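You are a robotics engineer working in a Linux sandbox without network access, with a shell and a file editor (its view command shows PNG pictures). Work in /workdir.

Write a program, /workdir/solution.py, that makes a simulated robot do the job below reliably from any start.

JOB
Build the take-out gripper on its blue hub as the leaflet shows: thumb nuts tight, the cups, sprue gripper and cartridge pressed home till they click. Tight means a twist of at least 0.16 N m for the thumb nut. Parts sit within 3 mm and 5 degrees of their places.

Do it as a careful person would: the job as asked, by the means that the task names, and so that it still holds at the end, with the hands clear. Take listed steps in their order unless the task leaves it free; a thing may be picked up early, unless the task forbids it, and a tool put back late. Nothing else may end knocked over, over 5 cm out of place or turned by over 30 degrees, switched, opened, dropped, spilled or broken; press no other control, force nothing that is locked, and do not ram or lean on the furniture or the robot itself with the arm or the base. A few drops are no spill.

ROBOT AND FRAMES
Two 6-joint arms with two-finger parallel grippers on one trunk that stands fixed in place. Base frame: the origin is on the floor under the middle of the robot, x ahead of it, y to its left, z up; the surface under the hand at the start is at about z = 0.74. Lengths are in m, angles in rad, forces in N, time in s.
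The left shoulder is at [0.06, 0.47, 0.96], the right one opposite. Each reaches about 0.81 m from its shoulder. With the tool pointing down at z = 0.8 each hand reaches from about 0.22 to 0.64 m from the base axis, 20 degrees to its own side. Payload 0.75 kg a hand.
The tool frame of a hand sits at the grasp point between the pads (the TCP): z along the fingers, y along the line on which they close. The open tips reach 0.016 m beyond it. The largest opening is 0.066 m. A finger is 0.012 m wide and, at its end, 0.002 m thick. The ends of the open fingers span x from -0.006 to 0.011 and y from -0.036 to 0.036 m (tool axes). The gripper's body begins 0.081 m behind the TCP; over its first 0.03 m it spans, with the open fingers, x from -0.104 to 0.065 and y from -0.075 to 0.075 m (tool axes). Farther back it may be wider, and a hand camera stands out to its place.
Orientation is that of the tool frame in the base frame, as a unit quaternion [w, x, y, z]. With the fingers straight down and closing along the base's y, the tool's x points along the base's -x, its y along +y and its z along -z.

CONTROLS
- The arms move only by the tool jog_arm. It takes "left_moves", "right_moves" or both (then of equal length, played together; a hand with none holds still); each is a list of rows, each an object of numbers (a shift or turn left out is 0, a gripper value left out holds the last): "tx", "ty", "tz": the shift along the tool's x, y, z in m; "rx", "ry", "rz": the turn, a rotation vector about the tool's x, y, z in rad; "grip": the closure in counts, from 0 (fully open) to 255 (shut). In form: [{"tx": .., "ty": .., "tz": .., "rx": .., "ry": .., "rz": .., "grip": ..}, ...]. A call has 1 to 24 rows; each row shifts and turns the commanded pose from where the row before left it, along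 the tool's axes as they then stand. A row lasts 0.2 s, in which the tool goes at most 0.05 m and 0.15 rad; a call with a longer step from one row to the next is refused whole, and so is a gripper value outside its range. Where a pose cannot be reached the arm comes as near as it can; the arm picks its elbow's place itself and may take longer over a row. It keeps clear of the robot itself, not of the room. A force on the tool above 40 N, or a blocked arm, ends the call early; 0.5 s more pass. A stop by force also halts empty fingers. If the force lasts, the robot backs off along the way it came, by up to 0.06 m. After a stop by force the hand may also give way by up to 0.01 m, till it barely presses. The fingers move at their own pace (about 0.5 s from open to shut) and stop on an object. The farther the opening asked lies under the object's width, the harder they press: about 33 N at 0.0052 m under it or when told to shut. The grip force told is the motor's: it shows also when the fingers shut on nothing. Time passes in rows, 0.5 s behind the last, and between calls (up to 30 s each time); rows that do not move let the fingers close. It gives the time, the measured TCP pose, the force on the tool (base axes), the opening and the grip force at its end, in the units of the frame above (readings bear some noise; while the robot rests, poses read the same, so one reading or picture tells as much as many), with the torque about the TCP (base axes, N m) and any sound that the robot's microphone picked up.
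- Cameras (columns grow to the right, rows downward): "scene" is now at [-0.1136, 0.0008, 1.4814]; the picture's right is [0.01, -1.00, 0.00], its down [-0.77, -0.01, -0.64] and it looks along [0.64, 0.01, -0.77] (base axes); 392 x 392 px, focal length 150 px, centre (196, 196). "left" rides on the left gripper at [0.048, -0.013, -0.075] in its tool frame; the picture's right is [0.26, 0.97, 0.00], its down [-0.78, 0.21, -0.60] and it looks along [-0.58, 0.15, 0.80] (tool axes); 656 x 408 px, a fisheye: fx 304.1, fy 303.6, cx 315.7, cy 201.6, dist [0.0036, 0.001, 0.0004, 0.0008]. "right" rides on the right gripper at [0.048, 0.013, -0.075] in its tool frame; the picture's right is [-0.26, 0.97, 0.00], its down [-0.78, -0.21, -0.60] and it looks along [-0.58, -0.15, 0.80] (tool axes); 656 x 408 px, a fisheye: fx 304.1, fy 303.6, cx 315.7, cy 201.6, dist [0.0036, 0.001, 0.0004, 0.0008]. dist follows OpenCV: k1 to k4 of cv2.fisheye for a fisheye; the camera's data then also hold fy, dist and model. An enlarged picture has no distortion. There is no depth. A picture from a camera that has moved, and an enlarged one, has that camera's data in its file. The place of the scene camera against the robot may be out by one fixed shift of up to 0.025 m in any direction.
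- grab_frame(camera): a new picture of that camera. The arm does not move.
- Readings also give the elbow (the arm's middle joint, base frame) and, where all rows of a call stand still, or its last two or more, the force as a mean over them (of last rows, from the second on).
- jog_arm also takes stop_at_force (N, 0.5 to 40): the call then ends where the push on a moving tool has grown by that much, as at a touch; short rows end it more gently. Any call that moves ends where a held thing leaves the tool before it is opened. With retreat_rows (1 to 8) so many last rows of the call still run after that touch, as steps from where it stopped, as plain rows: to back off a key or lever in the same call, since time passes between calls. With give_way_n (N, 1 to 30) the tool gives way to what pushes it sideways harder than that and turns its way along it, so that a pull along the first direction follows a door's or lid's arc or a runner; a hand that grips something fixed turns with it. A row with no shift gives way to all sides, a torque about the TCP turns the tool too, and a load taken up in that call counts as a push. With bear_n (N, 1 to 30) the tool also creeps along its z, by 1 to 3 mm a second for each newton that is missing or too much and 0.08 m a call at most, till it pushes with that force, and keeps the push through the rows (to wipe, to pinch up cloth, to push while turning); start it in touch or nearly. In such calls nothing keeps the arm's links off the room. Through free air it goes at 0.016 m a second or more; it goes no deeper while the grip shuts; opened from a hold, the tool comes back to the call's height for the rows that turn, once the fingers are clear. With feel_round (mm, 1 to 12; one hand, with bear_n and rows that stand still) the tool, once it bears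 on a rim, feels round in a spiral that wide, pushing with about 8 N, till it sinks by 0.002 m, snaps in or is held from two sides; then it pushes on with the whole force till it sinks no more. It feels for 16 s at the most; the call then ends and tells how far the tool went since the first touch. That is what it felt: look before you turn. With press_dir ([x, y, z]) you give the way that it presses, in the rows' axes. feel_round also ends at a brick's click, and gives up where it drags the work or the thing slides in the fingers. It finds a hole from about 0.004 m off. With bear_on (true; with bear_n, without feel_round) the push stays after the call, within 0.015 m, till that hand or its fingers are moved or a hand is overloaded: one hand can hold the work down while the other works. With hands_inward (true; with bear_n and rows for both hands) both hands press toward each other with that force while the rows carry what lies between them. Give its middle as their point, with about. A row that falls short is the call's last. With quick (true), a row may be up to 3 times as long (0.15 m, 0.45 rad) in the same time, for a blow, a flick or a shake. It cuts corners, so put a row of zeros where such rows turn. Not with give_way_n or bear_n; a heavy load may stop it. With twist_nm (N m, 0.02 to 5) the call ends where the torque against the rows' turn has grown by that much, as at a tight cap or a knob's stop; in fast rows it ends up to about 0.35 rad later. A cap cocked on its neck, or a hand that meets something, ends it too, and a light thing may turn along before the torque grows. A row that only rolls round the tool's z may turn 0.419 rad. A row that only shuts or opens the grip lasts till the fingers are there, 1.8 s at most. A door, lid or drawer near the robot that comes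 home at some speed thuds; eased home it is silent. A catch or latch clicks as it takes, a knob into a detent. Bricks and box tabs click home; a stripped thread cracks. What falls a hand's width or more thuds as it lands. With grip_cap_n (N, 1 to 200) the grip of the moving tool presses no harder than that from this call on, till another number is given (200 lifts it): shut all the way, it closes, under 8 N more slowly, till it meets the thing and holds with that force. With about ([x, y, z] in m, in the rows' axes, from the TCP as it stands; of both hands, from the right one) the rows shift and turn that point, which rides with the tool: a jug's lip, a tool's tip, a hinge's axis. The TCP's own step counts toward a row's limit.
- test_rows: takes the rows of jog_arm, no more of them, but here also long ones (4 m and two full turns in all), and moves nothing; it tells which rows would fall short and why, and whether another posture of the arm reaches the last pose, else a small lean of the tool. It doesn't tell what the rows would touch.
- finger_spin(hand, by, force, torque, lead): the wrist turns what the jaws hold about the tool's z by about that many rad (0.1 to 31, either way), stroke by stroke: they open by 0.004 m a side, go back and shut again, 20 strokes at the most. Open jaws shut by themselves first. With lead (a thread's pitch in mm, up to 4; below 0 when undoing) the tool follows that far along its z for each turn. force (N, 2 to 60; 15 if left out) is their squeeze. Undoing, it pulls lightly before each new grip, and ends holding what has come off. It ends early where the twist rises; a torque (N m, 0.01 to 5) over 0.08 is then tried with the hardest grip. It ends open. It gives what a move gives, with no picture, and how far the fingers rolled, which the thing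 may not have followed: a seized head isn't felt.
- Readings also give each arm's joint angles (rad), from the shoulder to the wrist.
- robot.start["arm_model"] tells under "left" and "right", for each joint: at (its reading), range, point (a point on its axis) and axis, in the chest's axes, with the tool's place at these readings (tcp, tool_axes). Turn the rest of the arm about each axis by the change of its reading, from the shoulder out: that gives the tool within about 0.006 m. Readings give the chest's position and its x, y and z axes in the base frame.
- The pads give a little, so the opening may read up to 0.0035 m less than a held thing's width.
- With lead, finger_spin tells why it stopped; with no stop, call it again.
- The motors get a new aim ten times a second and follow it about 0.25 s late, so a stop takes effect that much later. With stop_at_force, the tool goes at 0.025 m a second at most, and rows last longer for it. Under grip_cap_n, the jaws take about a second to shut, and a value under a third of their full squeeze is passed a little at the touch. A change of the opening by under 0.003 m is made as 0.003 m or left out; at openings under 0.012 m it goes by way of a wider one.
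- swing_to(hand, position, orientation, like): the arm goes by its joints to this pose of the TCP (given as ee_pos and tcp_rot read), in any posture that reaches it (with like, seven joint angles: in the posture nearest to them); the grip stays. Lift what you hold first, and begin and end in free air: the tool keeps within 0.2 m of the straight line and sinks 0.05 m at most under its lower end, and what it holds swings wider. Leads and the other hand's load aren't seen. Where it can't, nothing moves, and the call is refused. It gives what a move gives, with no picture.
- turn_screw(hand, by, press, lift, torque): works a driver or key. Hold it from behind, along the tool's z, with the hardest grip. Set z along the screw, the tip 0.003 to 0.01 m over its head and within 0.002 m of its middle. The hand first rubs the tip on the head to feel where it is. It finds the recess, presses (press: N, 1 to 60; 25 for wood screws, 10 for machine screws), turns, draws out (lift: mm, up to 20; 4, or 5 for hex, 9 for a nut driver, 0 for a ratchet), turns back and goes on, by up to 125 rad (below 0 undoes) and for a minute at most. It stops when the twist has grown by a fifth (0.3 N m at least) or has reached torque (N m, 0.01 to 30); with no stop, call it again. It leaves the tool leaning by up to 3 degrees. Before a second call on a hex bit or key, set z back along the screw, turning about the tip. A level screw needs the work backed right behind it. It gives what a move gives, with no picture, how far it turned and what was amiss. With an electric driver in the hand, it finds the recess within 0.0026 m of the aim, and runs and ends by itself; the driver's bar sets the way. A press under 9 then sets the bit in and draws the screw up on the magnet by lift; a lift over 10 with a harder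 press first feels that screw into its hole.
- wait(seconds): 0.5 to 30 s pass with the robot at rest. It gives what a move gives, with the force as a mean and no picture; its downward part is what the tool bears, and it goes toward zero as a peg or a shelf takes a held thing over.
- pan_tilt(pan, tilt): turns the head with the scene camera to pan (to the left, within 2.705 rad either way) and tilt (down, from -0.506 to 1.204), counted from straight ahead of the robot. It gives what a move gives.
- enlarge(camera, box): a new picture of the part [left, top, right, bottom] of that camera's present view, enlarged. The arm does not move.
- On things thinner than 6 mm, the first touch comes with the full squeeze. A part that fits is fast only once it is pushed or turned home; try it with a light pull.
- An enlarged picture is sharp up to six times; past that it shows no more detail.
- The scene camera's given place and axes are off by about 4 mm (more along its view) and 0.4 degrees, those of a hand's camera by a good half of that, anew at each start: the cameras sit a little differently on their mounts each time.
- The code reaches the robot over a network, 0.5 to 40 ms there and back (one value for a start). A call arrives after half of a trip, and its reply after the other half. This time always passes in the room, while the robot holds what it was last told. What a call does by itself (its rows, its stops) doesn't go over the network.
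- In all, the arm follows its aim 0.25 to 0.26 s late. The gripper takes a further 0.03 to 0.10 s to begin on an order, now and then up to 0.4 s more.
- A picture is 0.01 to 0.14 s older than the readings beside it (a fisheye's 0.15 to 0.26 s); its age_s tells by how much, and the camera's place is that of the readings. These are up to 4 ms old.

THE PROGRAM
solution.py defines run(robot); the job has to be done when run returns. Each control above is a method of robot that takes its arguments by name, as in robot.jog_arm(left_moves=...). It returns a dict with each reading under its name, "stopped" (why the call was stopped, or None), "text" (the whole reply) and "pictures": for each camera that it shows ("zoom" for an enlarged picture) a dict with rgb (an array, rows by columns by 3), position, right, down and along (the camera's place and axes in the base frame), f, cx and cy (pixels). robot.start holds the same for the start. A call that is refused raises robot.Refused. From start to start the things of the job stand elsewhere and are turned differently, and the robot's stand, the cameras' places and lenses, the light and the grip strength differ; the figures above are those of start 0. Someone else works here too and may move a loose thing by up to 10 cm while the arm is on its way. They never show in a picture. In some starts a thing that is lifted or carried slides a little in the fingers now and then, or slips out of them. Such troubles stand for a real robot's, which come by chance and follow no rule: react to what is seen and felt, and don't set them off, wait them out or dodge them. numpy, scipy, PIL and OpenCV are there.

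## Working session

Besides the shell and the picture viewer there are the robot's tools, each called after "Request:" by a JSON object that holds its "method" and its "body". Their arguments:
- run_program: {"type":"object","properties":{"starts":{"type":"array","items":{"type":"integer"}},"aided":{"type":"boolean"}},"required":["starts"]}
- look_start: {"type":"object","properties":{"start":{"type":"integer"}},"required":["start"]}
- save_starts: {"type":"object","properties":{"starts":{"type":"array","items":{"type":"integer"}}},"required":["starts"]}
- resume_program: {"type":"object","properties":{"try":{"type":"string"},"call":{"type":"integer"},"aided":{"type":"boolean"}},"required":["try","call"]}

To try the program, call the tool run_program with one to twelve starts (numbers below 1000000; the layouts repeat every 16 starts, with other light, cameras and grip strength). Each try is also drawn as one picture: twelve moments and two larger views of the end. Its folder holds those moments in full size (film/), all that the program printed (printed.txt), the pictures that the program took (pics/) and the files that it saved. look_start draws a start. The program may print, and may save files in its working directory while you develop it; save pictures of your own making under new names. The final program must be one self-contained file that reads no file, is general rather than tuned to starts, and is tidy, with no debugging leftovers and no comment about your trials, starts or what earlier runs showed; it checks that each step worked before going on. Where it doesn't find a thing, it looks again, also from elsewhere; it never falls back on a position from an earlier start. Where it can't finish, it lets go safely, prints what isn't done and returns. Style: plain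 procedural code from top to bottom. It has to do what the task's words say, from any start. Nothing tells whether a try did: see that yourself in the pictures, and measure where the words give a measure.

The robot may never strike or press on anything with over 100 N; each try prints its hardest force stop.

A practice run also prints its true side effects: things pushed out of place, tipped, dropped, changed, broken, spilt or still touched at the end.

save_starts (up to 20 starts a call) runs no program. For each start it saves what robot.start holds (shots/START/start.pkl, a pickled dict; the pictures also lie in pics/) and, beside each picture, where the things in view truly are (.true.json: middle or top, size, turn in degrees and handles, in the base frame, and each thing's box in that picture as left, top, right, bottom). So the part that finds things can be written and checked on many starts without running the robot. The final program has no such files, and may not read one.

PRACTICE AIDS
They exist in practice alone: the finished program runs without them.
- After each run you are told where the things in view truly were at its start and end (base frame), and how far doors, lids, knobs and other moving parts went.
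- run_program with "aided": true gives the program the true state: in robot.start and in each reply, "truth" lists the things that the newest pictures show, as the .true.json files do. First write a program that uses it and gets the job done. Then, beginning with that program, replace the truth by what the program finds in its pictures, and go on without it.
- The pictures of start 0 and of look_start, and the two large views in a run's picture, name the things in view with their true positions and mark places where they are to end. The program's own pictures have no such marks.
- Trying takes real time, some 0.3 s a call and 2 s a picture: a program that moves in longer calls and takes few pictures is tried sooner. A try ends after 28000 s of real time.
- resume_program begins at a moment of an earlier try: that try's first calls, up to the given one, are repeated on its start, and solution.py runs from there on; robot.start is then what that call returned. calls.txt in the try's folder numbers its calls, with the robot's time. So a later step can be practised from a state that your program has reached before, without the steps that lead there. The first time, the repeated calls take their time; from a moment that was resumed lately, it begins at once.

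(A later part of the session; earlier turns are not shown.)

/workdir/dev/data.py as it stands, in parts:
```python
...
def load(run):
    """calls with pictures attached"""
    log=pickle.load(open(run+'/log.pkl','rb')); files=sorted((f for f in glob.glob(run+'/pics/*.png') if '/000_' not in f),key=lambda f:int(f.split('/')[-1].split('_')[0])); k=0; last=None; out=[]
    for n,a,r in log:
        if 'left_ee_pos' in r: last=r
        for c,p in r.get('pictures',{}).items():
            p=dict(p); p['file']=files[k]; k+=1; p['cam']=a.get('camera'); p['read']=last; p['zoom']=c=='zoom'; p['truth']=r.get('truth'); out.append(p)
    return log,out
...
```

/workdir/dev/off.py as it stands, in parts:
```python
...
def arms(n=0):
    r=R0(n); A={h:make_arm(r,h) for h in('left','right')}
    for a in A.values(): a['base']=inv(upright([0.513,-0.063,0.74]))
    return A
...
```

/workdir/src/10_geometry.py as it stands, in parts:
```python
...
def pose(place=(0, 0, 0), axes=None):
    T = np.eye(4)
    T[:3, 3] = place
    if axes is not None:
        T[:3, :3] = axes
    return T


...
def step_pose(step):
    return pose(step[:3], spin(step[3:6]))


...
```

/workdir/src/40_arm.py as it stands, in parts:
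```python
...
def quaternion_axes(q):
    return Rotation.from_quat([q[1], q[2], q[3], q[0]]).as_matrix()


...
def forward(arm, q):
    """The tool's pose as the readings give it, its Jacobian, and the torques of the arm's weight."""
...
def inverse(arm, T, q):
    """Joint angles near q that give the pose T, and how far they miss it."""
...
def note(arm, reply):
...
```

```bash
cd /workdir; cat src/50_handling.py src/55_plan.py src/58_job.py
```

```text
# ---------------------------------------------------------------- things, and ways between them

def make_thing(name, T):
    return {"name": name, "shape": SHAPES[name], "pose": T, "fitted": False}


def standing(things, *but):
    return [(thing["shape"], thing["pose"]) for thing in things if not any(thing is other for other in but)]


def moving_points(arm, width=None):
    points = hand_points(arm["width"] if width is None else width)
    held = arm["held"]
    return points if held is None else np.r_[points, apply(held["grip"], POINTS[held["name"]])]


def room(points, T, obstacles, enough=0.02):
    points = apply(T, points)
    return min(points[:, 2].min(), clearance(points, obstacles, enough))


def within_reach(arm, T):
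    """T, leant toward the shoulder about the fingertips as far as it takes to reach it."""
    tips, home = (T @ PINCH)[:3, 3], shoulder(arm)
    axis = np.cross(UP, home - tips)
    lean = pose(tips, spin(axis / norm(axis) * DEG)) @ pose(-tips)
    for _ in range(40):
        if norm(T[:3, 3] - WRIST * T[:3, 2] - home) < REACH:
            break
        T = lean @ T
    return T


def travel(arm, goal, things, margin=12 * MM):
    """Go up, across and down to the goal, no higher than it takes to keep clear of the things."""
    start, end = tool_pose(arm), joints_for(arm, goal)
    if end is None:
        raise Trouble("the %s hand cannot reach where it has to go" % arm["hand"])
    points, obstacles = moving_points(arm), standing(things, arm["held"])
    first, last = (start @ PINCH)[:3, 3], (goal @ PINCH)[:3, 3]
    count = int(max(norm(last - first) / 0.015, np.abs(end - arm["q"]).max() / 0.1)) + 2
    line = [pose(place, tool_pose(arm, q)[:3, :3]) @ inv(PINCH)
            for place, q in zip(np.linspace(first, last, count), np.linspace(arm["q"], end, count))]
    heights = []
    for T in line:
        lift = 0.0
        while lift < 0.25 and room(points, within_reach(arm, shifted(T, UP * lift)), obstacles, margin) < margin:
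            lift += 0.006
        heights.append(T[2, 3] + lift)
    heights = np.array([max(heights[max(k - 1, 0):k + 2]) for k in range(count)])
    heights = np.minimum(np.maximum.accumulate(heights), np.maximum.accumulate(heights[::-1])[::-1])
    up = [shifted(start, UP * lift) for lift in np.arange(0.015, heights[0] - start[2, 3], 0.015)]
    down = [shifted(goal, UP * lift) for lift in np.arange(0.015, heights[-1] - goal[2, 3], 0.015)][::-1]
    across = [shifted(T, UP * (height - T[2, 3])) for T, height in zip(line, heights)]
    stopped = move(arm, *[within_reach(arm, T) for T in up + across + down], goal, speed=0.15, rests=2)
    if stopped:
        raise Trouble("the %s hand was stopped on its way: %s" % (arm["hand"], stopped))


def in_sight(arm, things, *but):
    """What may hide something from the hand's camera."""
    tool, held = tool_pose(arm), arm["held"]
    if held is not None:
        held["pose"] = tool @ held["grip"]
    return standing(things, *but) + fingers(arm, tool)


def locate(arm, thing, things, reach=8 * MM):
    """Correct a standing thing's pose from a picture of the hand's camera. Returns the share of its edges found."""
    view = look(arm, corners(standing([thing])))
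    others = in_sight(arm, things, thing)
    spread = [4 * MM, 4 * MM, 1 * MM, 0.5 * DEG, 0.5 * DEG, 3 * DEG]
    T, share, _ = fit(view, [(thing["shape"], np.eye(4))], thing["pose"], spread, others, reach)
    T, share, _ = fit(view, [(thing["shape"], np.eye(4))], T, spread, others)
    debug(view, [(thing["shape"], T)], others, "locate %s %.2f %s" % (thing["name"], share, mmdeg(inv(thing["pose"]) @ T)))
    if share > 0.5:
        thing["pose"] = upright(T[:3, 3], yaw_of(T))
    return share


def measure_grip(arm, things):
    """Correct the held thing's pose in the hand. Returns the share of its edges found."""
    held, pinch = arm["held"], tool_pose(arm) @ PINCH
    others = in_sight(arm, things, held)
    view = look(arm, corners(standing([held])), 15)
    pieces = [(held["shape"], inv(PINCH) @ held["grip"])]
    spread = [2 * MM, 0.7 * MM, 2 * MM, 1.5 * DEG, 4 * DEG, 1.5 * DEG]
    T, share, _ = fit(view, pieces, pinch, spread, others, 4 * MM)
    T, share, cov = fit(view, pieces, T, spread, others)
    debug(view, [(held["shape"], T @ pieces[0][1])], others, "grip %s %.2f %s sd %s" % (held["name"], share, mmdeg(inv(pinch) @ T), np.sqrt(np.diag(cov)) * [1000, 1000, 1000, 57, 57, 57]))
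    if share > 0.5:
        held["grip"] = PINCH @ inv(pinch) @ T @ pieces[0][1]
    return share


def sight_hub(arm, things):
    """Learn from a look at the hub where the hand truly is."""
    arm["trim"] = np.eye(4)
    fixed = [thing for thing in things if thing["fitted"]]
    view = look(arm, corners(standing(fixed)), 10)
    others = in_sight(arm, things, *fixed)
    seen, share, covariance = hub_sighting(arm, view, standing(fixed), others, [2 * MM] * 3 + [0.5 * DEG] * 3, 3 * MM)
    debug(view, [(s, tool_pose(arm) @ inv(seen) @ T) for s, T in standing(fixed)], others, "hub %.2f %s" % (share, mmdeg(inv(tool_pose(arm)) @ seen)))
    if share > 0.6:
        learn(arm, seen, covariance)
    return share


# ---------------------------------------------------------------- choosing how to hold a part

ANY = np.arange(-180, 180, 10) * DEG
HALF = np.array([0, np.pi])
# A hold: the part's point that comes between the fingertips, its width there, and the hand's possible headings to it.
HOLDS = {"cup rail": [((0, 0, 0.0125), 0.020, HALF + np.pi / 2)],
         "thumb nut": [((0, 0, 0.0095), 0.0236, ANY)],
         "suction cup": [((0, 0, 0.017), 0.030, ANY)],
         "sprue gripper": [((0, 0, 0.046), 0.020, HALF)],
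         "vacuum cartridge": [((0, 0, 0.032), 0.016, ANY)]}
STEM_HOLDS = [((0, side * STEM, 0.050), 0.015, ANY) for side in (-1, 1)]
TILTS = np.arange(0, 56, 3) * DEG
TAKE_GAP = 0.012
LEAVE_GAP = 0.006
HOVER = 0.025
ROOMY = 8 * MM


def merit(arm, T, width, obstacles, rise):
    """How good a pose is to work in: its clearance, less something for a twisted wrist. -1 if it is out of reach."""
    to_wrist = T[:3, 3] + UP * rise - WRIST * T[:3, 2] - shoulder(arm)
    aside = abs(wrap(heading_of(T) - np.arctan2(to_wrist[1], to_wrist[0])))
    q = joints_for(arm, T) if norm(to_wrist) < REACH and aside < 95 * DEG else None
    if q is None or q[4] < 0.4:
        return -1.0
    points = apply(T, hand_points(width))
    clear = min(points[:, 2].min() + 4 * MM, clearance(points, obstacles, ROOMY))
    return clear - (abs(q[3]) + 0.5 * aside + 10 * max(0, 0.6 - q[4])) * MM


def plan_carry(arm, thing, starts, goals, holds, things, rise):
    """The best way to take the thing at one of the starts and to have it at one of the goals, or rise above it."""
    obstacles, known, best = standing(things, thing), {}, {"merit": -1.0, "clear": -1.0}
    ways = [(point, width, heading) for point, width, headings in holds for heading in headings]

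    def best_of(poses, way, tilt, gap, rise):
        point, width, heading = way
        rated = []
        for T in poses:
            place, bearing = apply(T, point), round(wrap(yaw_of(T) + heading + 1e-6), 4)
            key = (*np.round(place, 4), bearing, tilt, gap)
            if key not in known:
                known[key] = merit(arm, hand_pose(place, bearing, tilt), width + gap, obstacles, rise)
            rated.append(known[key])
        return max(rated), poses[int(np.argmax(rated))]

    for tilt in TILTS:
        for way in ways if ROOMY - 4 * MM * tilt > best["merit"] else []:
            leaving, goal = best_of(goals, way, tilt, LEAVE_GAP, rise)
            if leaving > -1 and 0.7 * leaving + 0.3 * ROOMY - 4 * MM * tilt > best["merit"]:
                taking, start = best_of(starts, way, tilt, TAKE_GAP, HOVER)
                value = 0.7 * min(taking, leaving) + 0.3 * max(taking, leaving) - 4 * MM * tilt
                if taking > -1 and value > best["merit"]:
                    best = {"merit": value, "clear": min(taking, leaving), "thing": thing, "start": start,
                            "goal": goal, "point": way[0], "width": way[1], "heading": way[2], "tilt": tilt}
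    return best


def plan_strokes(arm, place, width, obstacles):
    """The tilt and the two headings between which the hand can turn a nut at that place the farthest."""
    best = (0.0, 0.0, 0.0, 0.0)
    for tilt in TILTS[:11]:
        merits = np.array([merit(arm, hand_pose(place, heading, tilt), width, obstacles, 0) for heading in ANY])
        for first in range(len(ANY)):
            for last in range(first + 2, min(first + 10, len(ANY))):
                if merits[first:last + 1].min() > 1.5 * MM and min(merits[first], merits[last]) > 4 * MM:
                    value = (last - first) * MM + merits[first:last + 1].min() - 4 * MM * tilt
                    best = max(best, (value, tilt, ANY[last], ANY[first]))
    return best[1:]


def turned(name, T):
    """The poses that are as good as T for a part of that name."""
    return [T @ upright((0, 0, 0), turn) for turn in (ANY if HOLDS[name][0][2] is ANY else HALF)]


def free_spots(arms, thing, things):
    """Poses on the bare table that both hands can reach."""
    middle = (shoulder(arms["left"]) + shoulder(arms["right"])) / 2 * [1, 1, 0]
    yaws = [0] if HOLDS[thing["name"]][0][2] is ANY else np.arange(-20, 41, 10) * DEG
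    spots = [upright(middle + [x, y, 0], yaw) for x in (0.24, 0.27, 0.30) for y in (-0.05, -0.02, 0.01) for yaw in yaws]
    return [T for T in spots if clearance(apply(T, POINTS[thing["name"]]), standing(things, thing), 0.02) >= 0.02]


# ---------------------------------------------------------------- taking, putting down, pressing

def holding_pose(plan, T):
    return hand_pose(apply(T, plan["point"]), yaw_of(T) + plan["heading"], plan["tilt"])


def held_pose(arm):
    return tool_pose(arm) @ arm["held"]["grip"]


def take(arm, plan, things):
    thing = plan["thing"]
    set_jaws(arm, plan["width"] + TAKE_GAP)
    travel(arm, shifted(holding_pose(plan, thing["pose"]), UP * HOVER), things)
    locate(arm, thing, things)
    T = holding_pose(plan, thing["pose"])
    move(arm, shifted(T, UP * 0.015), T, speed=0.05)
    settle(arm, T, 1.0 * MM)
    set_jaws(arm, 0)
    print("closed", arm["width"], arm["squeeze"], (tool_pose(arm) - T)[:3, 3] * 1000, arm["force"])
    thing["grip"] = inv(tool_pose(arm)) @ thing["pose"]
    thing["grip"][1, 3] -= apply(thing["grip"], plan["point"])[1]
    arm["held"] = thing
    move(arm, within_reach(arm, shifted(tool_pose(arm), UP * 0.02)), speed=0.04, free=False)
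    print("lifted", arm["width"], arm["force"])
    measure_grip(arm, things)


def let_go(arm, width):
    thing = arm["held"]
    T = held_pose(arm)
    set_jaws(arm, width + LEAVE_GAP)
    thing["pose"], arm["held"] = upright(T[:3, 3], yaw_of(T)), None
    move(arm, within_reach(arm, shifted(tool_pose(arm), UP * HOVER)), speed=0.06)


def put_down(arm, plan, things):
    thing, goal = plan["thing"], plan["goal"]
    T = goal @ inv(thing["grip"])
    travel(arm, shifted(T, UP * 0.015), things)
    move(arm, shifted(T, UP * -0.003), speed=0.03, free=False)
    print("down", mmdeg(inv(goal) @ held_pose(arm)), arm["force"])
    let_go(arm, plan["width"])
    thing["pose"][2, 3] = goal[2, 3]


def lean_on(arm, T, force):
    q = joints_for(arm, T, arm["q"])
    return send(arm, [q - lag(arm, q, arm["way"], -UP * force)], rests=2)


SEARCH = np.array([(0, 0), (0, 0), (0, 0), (1, 0), (-1, 0), (0, 1), (0, -1), (1, 1), (-1, -1), (1, -1), (-1, 1)]) * MM


def height_over(arm, goal):
    return held_pose(arm)[2, 3] - goal[2, 3]


def enter(arm, plan, things, entry):
    """Bring the held part over its seat and lower it till it has entered; it meets the seat at the height entry."""
    thing, goal = plan["thing"], plan["goal"]
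    travel(arm, shifted(goal @ inv(thing["grip"]), UP * (entry + 0.010)), things)
    for attempt, (x, y) in enumerate(SEARCH):
        if attempt % 2 == 0:
            sight_hub(arm, things)
            measure_grip(arm, things)
        mouth, point = shifted(goal, [x, y, entry]), thing["grip"][:3, 3]
        line_up(arm, mouth @ inv(thing["grip"]), point, 0.004)
        print("lined up", mmdeg(inv(goal) @ held_pose(arm)))
        for _ in range(2):
            nudge(arm, landing(arm, point, mouth[:3, 3] - UP * 0.005) * [0, 1, 0, 0, 0, 0], free=False)
            print("  landed", mmdeg(inv(goal) @ held_pose(arm)), arm["force"])
            if height_over(arm, goal) < entry - 2.5 * MM:
                return
        move(arm, shifted(goal @ inv(thing["grip"]), UP * (entry + 0.006)), speed=0.05, free=False)
    raise Trouble("the %s would not enter its seat" % thing["name"])


def arc(arm, centre, first, last, tilt, rise=0.0, **options):
    """Turn the hand about the upright line through centre, rising by so much half way."""
    shares = np.linspace(0, 1, int(abs(last - first) / (7 * DEG)) + 2)[1:]
    stops = [hand_pose(centre + UP * rise * np.sin(np.pi * s), first + s * (last - first), tilt) for s in shares]
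    return move(arm, *stops, speed=0.1, **options)
```

```bash
cd /workdir; cat dev/setup.py dev/rec.py dev/mk.sh dev/e6.py dev/e7.py dev/e8.py dev/t11.py dev/t10.py dev/last.sh dev/off.py dev/env.py
```

```text
def setup(robot,hands=('left','right')):
    A={h:make_arm(robot,h) for h in('left','right')}
    for h,a in A.items():
        a['base']=inv(upright([0.513,-0.063,0.74])); s=1 if h=='left' else -1
        a['home']=hand_pose([-0.25,0.063+s*0.33,0.26],0,0)
        swing(a,joints_for(a,a['home'],a['q']))
        print(h,'mount ok',calibrate_camera(a),a['mount'][:3,3]*1000)
    for h in hands:
        a=A[h]; s=1 if h=='left' else -1
        for place,head,tilt in (([(-0.07,0.08,0.15),-45,10],[(-0.14,0.04,0.15),-25,25],[(0.0,0.10,0.16),-85,35],[(-0.14,0.10,0.13),-35,30]) if s>0 else ([(-0.05,-0.05,0.16),45,10],[(-0.10,-0.01,0.17),0,20],[(0.02,-0.07,0.15),90,30],[(-0.06,-0.07,0.14),40,35])):
            move(a,hand_pose(place,head*DEG,tilt*DEG),speed=0.2,rests=3)
            v=look(a,corners([(HUB,np.eye(4))]))
            seen,q,C=hub_sighting(a,v,[(HUB,np.eye(4))],[],[0.01]*3+[0.04]*3,0.03 if len(a['sightings'])<2 else 0.008)
            e=mmdeg(inv(tool_pose(a))@seen)
            if q>0.6: learn(a,seen,C)
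            print(h,'%.2f'%q,e,mmdeg(inv(tool_pose(a))@seen))
        print(a['map']*1000)
        move(a,shifted(tool_pose(a),[-0.03,0,0.04]),a['home'],speed=0.2)
    return A
def truth_of(robot,name):
    return [(np.array(t['centre'])-[0.513,-0.063,0.74],t['yaw']*DEG,t) for t in robot.start['truth'] if t['name']==name]
BASEZ={'cup rail':(0,90),'thumb nut':(0,0),'suction cup':(0.010,0),'sprue gripper':(0.018,90),'vacuum cartridge':(0.018,0),'peg board':(0,0),'parts block':(0,90)}
def true_things(robot):
    things=[make_thing('hub',np.eye(4))]; things[0]['fitted']=True
    things.append(make_thing('leaflet',upright([0.135,0.10,0])))
    for t in robot.start['truth']:
        if t['name'] in BASEZ:
            z,dy=BASEZ[t['name']]; things.append(make_thing(t['name'],upright([t['centre'][0]-0.515,t['centre'][1]+0.065,z],(t['yaw']+dy)*DEG)))
    return things
def named(things,n): return [t for t in things if t['name']==n]
def tips(a): return (tool_pose(a)@PINCH)[:3,3]
def heldpos(a): return (tool_pose(a)@a['held']['grip'])
def pick0(a,th,things,point,heading,tilt,width,gap=0.016,lift=0.025):
    set_jaws(a,width+gap)
    T=hand_pose(apply(th['pose'],point),heading,tilt); travel(a,shifted(T,UP*0.03),things)
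    locate(a,th,things)
    T=hand_pose(apply(th['pose'],point),heading,tilt); move(a,shifted(T,UP*0.012),T,speed=0.05); print('settled',settle(a,T,0.8*MM)*1000)
    set_jaws(a,0); print('closed',a['width'],a['squeeze'],(tool_pose(a)-T)[:3,3]*1000,a['force'])
    th['grip']=inv(tool_pose(a))@th['pose']; th['grip'][1,3]-=apply(th['grip'],point)[1]; a['held']=th
    print('lift',move(a,shifted(tool_pose(a),UP*lift),speed=0.04),a['width'],a['force'])
    measure_grip(a,things)
def push0(a,F,T=None):
    q=a['q'] if T is None else joints_for(a,T,a['q'])
    st=send(a,[q-lag(a,q,a['way'],[0,0,-F])],rests=2); r=LOG[-1][2]
    print('F',F,'at',(heldpos(a)[:3,3] if a['held'] else tips(a))*1000,r.get(a['hand']+'_mean force'),a['width'],st,[l for l in r['text'].splitlines() if not l.startswith(('left','right','chest','head','clock'))])

def sh(p): return 'none' if p['merit']<-0.5 else 'm%.1f c%.1f y%.0f t%.0f h%.0f>%.0f start %s goal %s'%(p['merit']*1000,p['clear']*1000,p['point'][1]*1000,p['tilt']/DEG,wrap(p['heading']+yaw_of(p['start']))/DEG,wrap(p['heading']+yaw_of(p['goal']))/DEG,p['start'][:2,3],p['goal'][:3,3])
def stageplan(A,name,seat,things,rise):
    loose=[t for t in named(things,name) if not t['fitted']]; out=[]
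    for t in loose:
        r=plan_carry(A['right'],t,free_spots(A,t,things),turned(name,seat),HOLDS[name],things,rise)
        l=plan_carry(A['left'],t,[t['pose']],turned(name,r['start']),HOLDS[name]+(STEM_HOLDS if name=='cup rail' else []),things,HOVER)
        out.append((l,r))
    return max(out,key=lambda p:p[0]['merit']+p[1]['merit'])
def stage(A,name,seat,things,rise):
    l=A['left']; p,r=stageplan(A,name,seat,things,rise)
    print('stage',name,sh(p),'|',sh(r)); take(l,p,things); put_down(l,p,things); travel(l,l['home'],things); th=p['thing']
    p=plan_carry(A['right'],th,[th['pose']],turned(name,seat),HOLDS[name],things,rise); print('fit',sh(p)); return p
def do_rails(A,things):
    a=A['right']
    for x in (0.042,-0.042):
        p=stage(A,'cup rail',pose([x,0,0.066]),things,0.04); th=p['thing']
        take(a,p,things); enter(a,p,things,0.0317)
        for up in (0.008,-0.003):
            move(a,shifted(p['goal']@inv(th['grip']),UP*up),speed=0.02,free=False); print(up,mmdeg(inv(p['goal'])@held_pose(a)),a['force'])
        let_go(a,p['width']); th['fitted']=True; th['pose']=p['goal'].copy()
        travel(a,a['home'],things)

import pickle
np.set_printoptions(precision=2,suppress=True,linewidth=170)
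LOG=[]; NOTES=[]
class Rec:
    def __init__(s,robot): s._r=robot; s.start=robot.start; s.Refused=robot.Refused; s.truth=robot.start.get('truth')
    def __getattr__(s,n):
        def f(**k):
            r=getattr(s._r,n)(**k)
            if r.get('truth'): s.truth=r['truth']
            LOG.append((n,k,{a:(b if a!='pictures' else {c:{x:y for x,y in p.items() if x!='rgb'} for c,p in b.items()}) for a,b in r.items()}))
            if r['stopped']: print('   [%d] %s stopped: %s'%(len(LOG),n,r['stopped']))
            if r.get('heard'): print('   [%d] heard %s'%(len(LOG),r['heard']))
            return r
        return f
_look=look
def look(arm,*a,**k):
    v=_look(arm,*a,**k); LOG[-1][2]['pictures']['zoom'].update(T=v['T'],mount=arm['mount'].copy(),width=arm['width'],call=len(LOG),held=arm['held'] and arm['held']['pose'].copy()); v['call']=len(LOG); return v
def dump(): pickle.dump(LOG,open('log.pkl','wb'))
def mmdeg(T): return np.round(pose_step(T)*[1000,1000,1000,57.3,57.3,57.3],2)
def debug(view,things,others,text):
    print('  [%d] %s'%(view.get('call',0),text))
    im=(255*(view['rgb']/255)**0.7).astype(np.uint8)
    e=visible_edges(view,list(things),list(others),4)
    if len(e['pixels']):
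        o,c=find_edges(view,e,3)
        for p,a,b in zip(e['pixels'],o,c):
            cv2.circle(im,tuple(int(v) for v in np.round(p*8)),8,(0,255,0) if abs(a)<1.5 and b>0.15 else (255,0,255),-1,cv2.LINE_AA,3)
    cv2.putText(im,'%d '%view.get('call',0)+text[:32],(4,22),0,0.8,(255,255,0),2)
    cv2.imwrite('d%04d_%d.jpg'%(view.get('call',0),len(NOTES)),im[...,::-1]); NOTES.append(text)
#!/bin/bash
cd /workdir; cat $(ls src/[1-5]*.py) dev/rec.py dev/setup.py $1 > solution.py; cat >> solution.py <<'EOT'

def run(robot):
    try: main(Rec(robot))
    finally: dump()
EOT
python3 -c "import solution"
def j6(a):
    qa=inverse(a,a['aim'],a['q'])[0]; return (a['q']-qa)*1000
def main(robot):
    A=setup(robot); a=A['right']; l=A['left']; things=true_things(robot)
    do_rails(A,things)
    for x in (0.042,-0.042):
        seat=pose([x,0,0.086]); c=np.array([x,0,0.086+0.0115])
        p=stage(A,'thumb nut',seat,things,0.02); th=p['thing']
        take(a,p,things); enter(a,p,things,0.0117)
        move(a,shifted(p['goal']@inv(th['grip']),UP*0.003),speed=0.02,free=False); print(mmdeg(inv(p['goal'])@held_pose(a)),a['force'])
        set_jaws(a,0.0236+0.006); a['held']=None
        tilt,h0,h1=plan_strokes(a,c,0.0236,standing(things,th)); print('strokes',tilt/DEG,h0/DEG,h1/DEG)
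        move(a,hand_pose(c,h0,tilt))
        for k in range(32):
            if k%3==0:
                th['pose']=pose([x,0,0.089]); v=look(a,corners(standing([th])))
                T,s,_=fit(v,[(NUT,np.eye(4))],th['pose'],[1*MM,1*MM,3*MM,.01,.01,.01],in_sight(a,things,th),3*MM); debug(v,[(NUT,T)],in_sight(a,things,th),'nut %.2f %s'%(s,T[:3,3]*1000))
            set_jaws(a,0,grip_cap_n=12)
            st=arc(a,c-UP*0.002,h0,h1,tilt,free=False,rests=3)
            print(k,'turned',st,'tips',tips(a)*1000,'h %.1f'%(heading_of(tool_pose(a))/DEG),'F',a['force'],'T',a['torque'],'lag',j6(a),a['width'],a['squeeze'])
            set_jaws(a,0.0236+0.006)
            arc(a,c,h1,h0,tilt,0.007)
        set_jaws(a,0,grip_cap_n=200)
        for d in range(2,42,3):
            move(a,hand_pose(c,h0-d*DEG,tilt),free=False,rests=3)
            print(d,'tips',tips(a)*1000,'h %.1f'%(heading_of(tool_pose(a))/DEG),'F',a['force'],'T',a['torque'],'lag',j6(a),a['width'],a['squeeze'])
        set_jaws(a,0.0236+0.006); th['pose']=seat; th['fitted']=True
        travel(a,a['home'],things)
def main(robot):
    A=setup(robot,('right',)); a=A['right']; things=true_things(robot); P=PINCH[:3,3]
    for place,h,t in (([0.042,0,0.125],90,27),([-0.042,0,0.125],90,0),([0.042,0.044,0.14],40,33),([0.09,0,0.11],40,27)):
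        T=hand_pose(place,h*DEG,t*DEG)
        for k in range(5):
            travel(a,shifted(T,UP*0.010),things); n=len(LOG); e0=tips(a)-place
            line_up(a,T,P,0.005); n=len(LOG)-n; e1=tips(a)-place
            step=landing(a,P,np.array(place)-UP*0.0); step[[3,4]]=0; step[1]+=0.008; q0=a['q'].copy()
            nudge(a,step); e2=tips(a)-place; st=landing(a,P,np.array(place))
            print(n,e0*1000,e1*1000,e2*1000,'miss',st[3:5]*200,'dq',(a['q']-q0-step)*1000)
            move(a,within_reach(a,shifted(T,[-0.02,-0.02,0.03])))
        print(a['bias']*1000)
def main(robot):
    a=make_arm(robot,'right'); a['base']=inv(upright([0.515,-0.065,0.74]))
    swing(a,joints_for(a,hand_pose([-0.10,-0.05,0.15],40*DEG,5*DEG)))
    def go(*rows):
        note(a,robot.jog_arm(right_moves=[dict(r) for r in rows]+[{'tz':0.0}]*4))
    go()
    for d in (0.05,0.2,0.45,0.7,1.5,5):
        for k in range(10): go({'tx':d*MM*(-1)**k})
    for k in range(10): go({'tx':5*MM*(-1)**k},{'tx':0.05*MM*(-1)**k})
    for k in range(10): go({'tx':5*MM*(-1)**k},{'tx':0.0},{'tx':0.0},{'tx':0.0},{'tx':0.05*MM*(-1)**k})
    for k in range(20): go({'tx':0.2*MM})
    for k in range(10): go(*[{'tx':0.2*MM*(-1)**k}]*10)
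exec(open('/workdir/dev/off.py').read())
L=pickle.load(open(sys.argv[1]+'/log.pkl','rb')); a=arms(0)['right']; hand='right'
for i,(name,k,r) in enumerate(L):
    if name=='swing_to': aim=pose(k['position'],quaternion_axes(k['orientation']))
    else:
        for row in k['right_moves']: aim=aim@step_pose(np.array([row.get(x,0) for x in('tx','ty','tz','rx','ry','rz')],float))
    note(a,r); T,J,w=forward(a,a['q']); tau=J.T@np.r_[a['force'],a['torque']]
    qa=a['q']-GIVE*(w+tau); qc=inverse(a,aim,a['q'])[0]
    print(i,[round(x.get('tx',0)*1000,2) for x in k.get('right_moves',[])][:1],'aim err q',(qa-qc)*1000,'cart',pose_step(inv(aim)@forward(a,qa)[0])*1000,'pos',pose_step(inv(aim)@T)[:3]*1000)
exec(open('/workdir/dev/t8.py').read().split("if __name__")[0])
np.set_printoptions(precision=1,suppress=True,linewidth=220)
a=arms(0)['right']; last=None
for i,name,moved,q,qa,dq,load,F,st in replay(sys.argv[1],sys.argv[2]):
    if int(sys.argv[3])<=i<=int(sys.argv[4]) and last is not None:
        T,J,_=forward(a,q); res=q-qa-load
        print(i,int(moved),'daim',(qa-last)*1000,'dq',dq*1000,'res',res*1000,'F',F, 'q3 %.2f'%q[2])
    last=qa
#!/bin/bash
ls -d /workdir/runs/* | sort -V | tail -1
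import sys,glob,pickle,time; sys.path.insert(0,'/workdir/dev')
for f in sorted(glob.glob('/workdir/src/[1-5]*.py')): exec(compile(open(f).read(),f,'exec'))
np.set_printoptions(precision=2,suppress=True,linewidth=170)
class R0:
    def __init__(s,n=0): s.start=pickle.load(open(f'/workdir/shots/{n}/start.pkl','rb'))
def arms(n=0):
    r=R0(n); A={h:make_arm(r,h) for h in('left','right')}
    for a in A.values(): a['base']=inv(upright([0.513,-0.063,0.74]))
    return A
def reach(a,T): return norm(T[:3,3]-WRIST*T[:3,2]-shoulder(a))
import sys,glob,time,pickle,json; sys.path.insert(0,'/workdir/dev')
for f in ('10_geometry','20_shapes','30_vision'): exec(open(f'/workdir/src/{f}.py').read())
exec(open('/workdir/dev/models.py').read())
from data import load, rgb
from mont import mont
np.set_printoptions(precision=3,suppress=True,linewidth=170)
def q2R(q): return Rotation.from_quat([q[1],q[2],q[3],q[0]]).as_matrix()
def camT(p):
    return pose(p['position'],Rotation.from_matrix(np.array([p['right'],p['down'],p['along']]).T).as_matrix())
def mk(p,T=None): return make_view(dict(p,rgb=rgb(p)),camT(p) if T is None else T)
def mount(h):
    s=1 if h=='right' else -1
    return pose([0.0477,s*0.0125,-0.0753],Rotation.from_matrix(np.array([[-s*0.2567,0.9665,0],[-0.7753,-s*0.2057,-0.5972],[-0.5771,-s*0.1535,0.8021]]).T).as_matrix())
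def draw(view,things,others=(),s=1,txt=''):
    im=(255*(view['rgb']/255)**0.7).astype(np.uint8); im=cv2.resize(im,None,fx=s,fy=s,interpolation=cv2.INTER_CUBIC)
    e=visible_edges(view,list(things),list(others),4)
    if len(e['pixels']):
        o,c=find_edges(view,e,3)
        for p,a,b in zip(e['pixels'],o,c):
            cv2.circle(im,tuple(int(v) for v in np.round(((p+.5)*s-.5)*8)),8,(0,255,0) if abs(a)<1.2 and b>0.15 else (255,0,255),-1,cv2.LINE_AA,3)
    cv2.putText(im,txt,(4,18),0,0.6,(255,255,0),2)
    return im
from scipy.spatial import cKDTree
def shape_ba(items,maker,g,free,iters=4,win=(6,4,3,3,2,2,2,2),gsig=2.0):
    """items: dict(view,T,spread,others,guess,group); maker(g,item)->pieces"""
    g=dict(g)
    for it in range(iters):
        n=len(free); H=np.eye(n)/gsig**2; b=np.zeros(n); rs=[]; cache={}
        def pieces(gg,item,key):
            k=(key,item.get('kind'))
            if k not in cache: cache[k]=maker(gg,item)
            return cache[k]
        groups={}
        for item in items:
            v=item['view']; T=item['T']; pc=pieces(g,item,None); eye=v['T'][:3,3]; gap=4
            e=visible_edges(v,[(s,T@P) for s,P in pc],item.get('others',[]),gap)
            if len(e['pixels'])<12: continue
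            o,c=find_edges(v,e,win[it]); J=edge_jacobian(v,e,T); G=np.zeros((len(o),n))
            for k,name in enumerate(free):
                g2=dict(g); g2[name]+=0.003; pts=[]
                for s,P in pieces(g2,item,name):
                    le=apply(inv(T@P),eye); pts.append(apply(T@P,outline(s,le,gap*norm(le)/v['f'])[0]))
                pts=np.concatenate(pts); d,i=cKDTree(pts).query(e['points']); ok=d<0.02*MM
                G[:,k]=ok*np.sum((project(v,pts[i])-e['pixels'])*e['normals'],1)/0.003
            w=np.clip(3*c-0.3,0,1)/(1+(o/max(win[it]/2,1))**2)**2; rs.append(np.abs(o[c>0.15]))
            groups.setdefault(item.get('group',id(item)),[]).append((item,J,G,o,w))
        back=[]
        for grp in groups.values():
            item=grp[0][0]; pr=np.diag(1/np.asarray(item['spread'])**2)*item.get('pw',10); J,G,o,w=(np.concatenate([x[k] for x in grp]) for k in(1,2,3,4))
            A=J.T@(w[:,None]*J)+pr; B=J.T@(w[:,None]*G); a=J.T@(w*o)-pr@pose_step(inv(item['guess'])@item['T'])
            H+=G.T@(w[:,None]*G)-B.T@np.linalg.solve(A,B); b+=G.T@(w*o)-B.T@np.linalg.solve(A,a); back.append((grp,A,B,a))
        d=np.linalg.solve(H,b)*1.3
        for grp,A,B,a in back:
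            st=step_pose(np.linalg.solve(A,a-B@d))
            for x in grp: x[0]['T']=x[0]['T']@st
        for k,name in enumerate(free): g[name]+=d[k]
        print(it,'med %.3f'%np.median(np.concatenate(rs)),{k:round(float(g[k]),2) for k in free},flush=True)
    return g
```

View /workdir/start0/pics/000_scene.png

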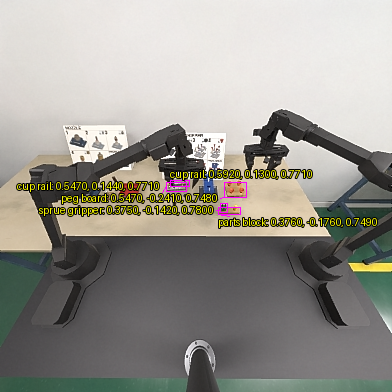

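```bash
cd /workdir; cat dev/t8.py; cat > dev/t12.py <<'EOF'
exec(open('/workdir/dev/off.py').read())
np.set_printoptions(precision=2,suppress=True,linewidth=200)
def rows_of(run,hand):
    L=pickle.load(open(run+'/log.pkl','rb')); a=arms(0)[hand]; aim=None; out=[]
    for i,(name,k,r) in enumerate(L):
        if name=='swing_to' and k['hand']==hand: aim=pose(k['position'],quaternion_axes(k['orientation']))
        elif name=='jog_arm' and hand+'_moves' in k and aim is not None:
            for row in k[hand+'_moves']: aim=aim@step_pose(np.array([row.get(x,0) for x in('tx','ty','tz','rx','ry','rz')],float))
            if r['stopped']: aim=None
        else: continue
        if aim is None: continue
        note(a,r); T,J,w=forward(a,a['q']); tau=J.T@np.r_[a['force'],a['torque']]
        qc=inverse(a,aim,a['q'])[0]
        out.append((i,a['q'].copy(),qc,w,tau,J,hand+'_mean force' in r))
    return out
if __name__=='__main__':
  for run in sys.argv[1:]:
    D=rows_of(run,'right'); q=np.array([d[1] for d in D]); qc=np.array([d[2] for d in D]); w=np.array([d[3] for d in D]); tau=np.array([d[4] for d in D])
    print(run,len(D))
    for j in range(6):
        A=np.c_[w[:,j],tau[:,j],np.ones(len(D))]; y=(q-qc)[:,j]*1000
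        c=np.linalg.lstsq(A,y,rcond=None)[0]; print(j,c,'res',np.std(y-A@c),'raw',np.std(y),'tau sd',tau[:,j].std())
EOF
python3 dev/t12.py runs/013_start0 runs/015_start0 runs/016_start0 runs/017_start0; sed -n 1,30p runs/017_start0/calls.txt | cut -c1-200
```

```text
exec(open('/workdir/dev/off.py').read())
def replay(run,hand,n=0):
    L=pickle.load(open(run+'/log.pkl','rb')); a=arms(n)[hand]; aim=None; out=[]
    for i,(name,k,r) in enumerate(L):
        if name=='swing_to' and k['hand']==hand: aim=pose(k['position'],quaternion_axes(k['orientation']))
        moved=False
        if name=='jog_arm' and hand+'_moves' in k:
            for row in k[hand+'_moves']:
                s=[row.get(x,0) for x in('tx','ty','tz','rx','ry','rz')]; aim=aim@step_pose(np.array(s,float)); moved|=any(s)
        if hand+'_ee_pos' in r and aim is not None:
            q0=a['q'].copy(); note(a,r); qa=inverse(a,aim,a['q'])[0]
            out.append((i+1,name,moved,a['q'].copy(),qa,a['q']-q0,GIVE*forward(a,a['q'])[2],a['force'],r['stopped']))
            if r['stopped']: aim=forward(a,a['q'])[0]
    return out
if __name__=='__main__':
    np.set_printoptions(precision=1,suppress=True,linewidth=200)
    for i,name,moved,q,qa,dq,load,F,st in replay(sys.argv[1],sys.argv[2]):
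        if int(sys.argv[3])<=i<=int(sys.argv[4]): print(i,name[:5],int(moved),'dq',dq*1000,'q-aim-load',(q-qa-load)*1000,'F',F)
runs/013_start0 78
0 [ 0.    3.67 -1.3 ] res 4.489751363248444 raw 4.832053016409055 tau sd 0.4871144394266412
1 [1.46 5.97 8.87] res 12.626541936917615 raw 14.786417879383562 tau sd 1.2125599825540576
2 [1.71 5.28 1.76] res 6.967849488195756 raw 9.121882890108244 tau sd 1.1108612046141644
3 [12.18  1.44  0.07] res 3.5646553062086523 raw 4.6266423372457 tau sd 0.1297650351478569
4 [10.94 -0.29  0.27] res 4.449880815062117 raw 4.948635889092939 tau sd 0.8469340042876319
5 [ 0.   72.97  1.17] res 4.484378180043433 raw 5.266734987808005 tau sd 0.03785113404969811
runs/015_start0 131
0 [ 0.    0.12 -0.81] res 2.806474373682459 raw 2.8068304528373615 tau sd 0.3634999349278153
1 [-0.04 -2.06 22.81] res 12.47539302945325 raw 12.533542107300708 tau sd 0.5864801478962313
2 [ 5.01  2.82 -6.4 ] res 8.567759482779394 raw 9.190382857664593 tau sd 1.1607784966736023
3 [18.59  2.74  0.2 ] res 2.7611463952865365 raw 3.8069294533899756 tau sd 0.09198803781308847
4 [ 7.64  0.92 -2.16] res 6.47421613212685 raw 6.658105421577557 tau sd 1.0103021673549077
5 [ 0.   39.4  -1.86] res 3.343405292517867 raw 3.545141010143723 tau sd 0.029923368273972795
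runs/016_start0 287
0 [ 0.    5.51 -0.87] res 3.0520084731128105 raw 4.343886515874096 tau sd 0.5611458114213945
1 [ 1.86 -0.66  8.6 ] res 13.52284464998881 raw 13.709056651290084 tau sd 0.8628089205431679
2 [-6.01  1.81 25.98] res 12.613777689124332 raw 12.94734983384304 tau sd 1.4334707828848952
3 [ 7.43  7.21 -2.07] res 3.7740592480796873 raw 4.238898249630091 tau sd 0.1022902972735317
4 [-6.67  1.1   8.82] res 7.760868990083157 raw 7.943373459055877 tau sd 1.2999660667089048
5 [ 0.   56.29  0.46] res 5.128563725840589 raw 5.521213526052741 tau sd 0.03632845728631894
runs/017_start0 112
0 [ 0.    2.74 -0.03] res 1.0025537048720923 raw 1.0258409250819107 tau sd 0.07943502399292723
1 [-176.03  -13.41 1344.01] res 4.36951025715167 raw 6.514372253267415 tau sd 0.31303978814815747
2 [-101.59    7.03  364.52] res 2.3805750163388906 raw 6.568239981043169 tau sd 0.9246555772604429
3 [-1382.84    -0.      11.62] res 0.026815118419100534 raw 0.6963632068845635 tau sd 0.03982221961955482
4 [54.53 -1.92 -1.29] res 1.3574648331297696 raw 1.742577529586481 tau sd 0.5857070752301751
5 [ 0.   25.    2.44] res 0.9590385494566799 raw 1.1576023469371493 tau sd 0.025930948965090156
1 1.3 s swing_to
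2 2.6 s jog_arm
3 4.1 s jog_arm
4 5.6 s jog_arm
5 7.2 s jog_arm
6 8.7 s jog_arm
7 10.2 s jog_arm
8 11.7 s jog_arm
9 13.3 s jog_arm
10 14.8 s jog_arm
11 16.3 s jog_arm
12 17.8 s jog_arm
13 19.4 s jog_arm
14 20.9 s jog_arm
15 22.4 s jog_arm
16 23.9 s jog_arm
17 25.5 s jog_arm
18 27.0 s jog_arm
19 28.5 s jog_arm
20 30.0 s jog_arm
21 31.6 s jog_arm
22 33.1 s jog_arm
23 34.6 s jog_arm
24 36.1 s jog_arm
25 37.7 s jog_arm
26 39.2 s jog_arm
27 40.7 s jog_arm
28 42.2 s jog_arm
29 43.8 s jog_arm
30 45.3 s jog_arm
```

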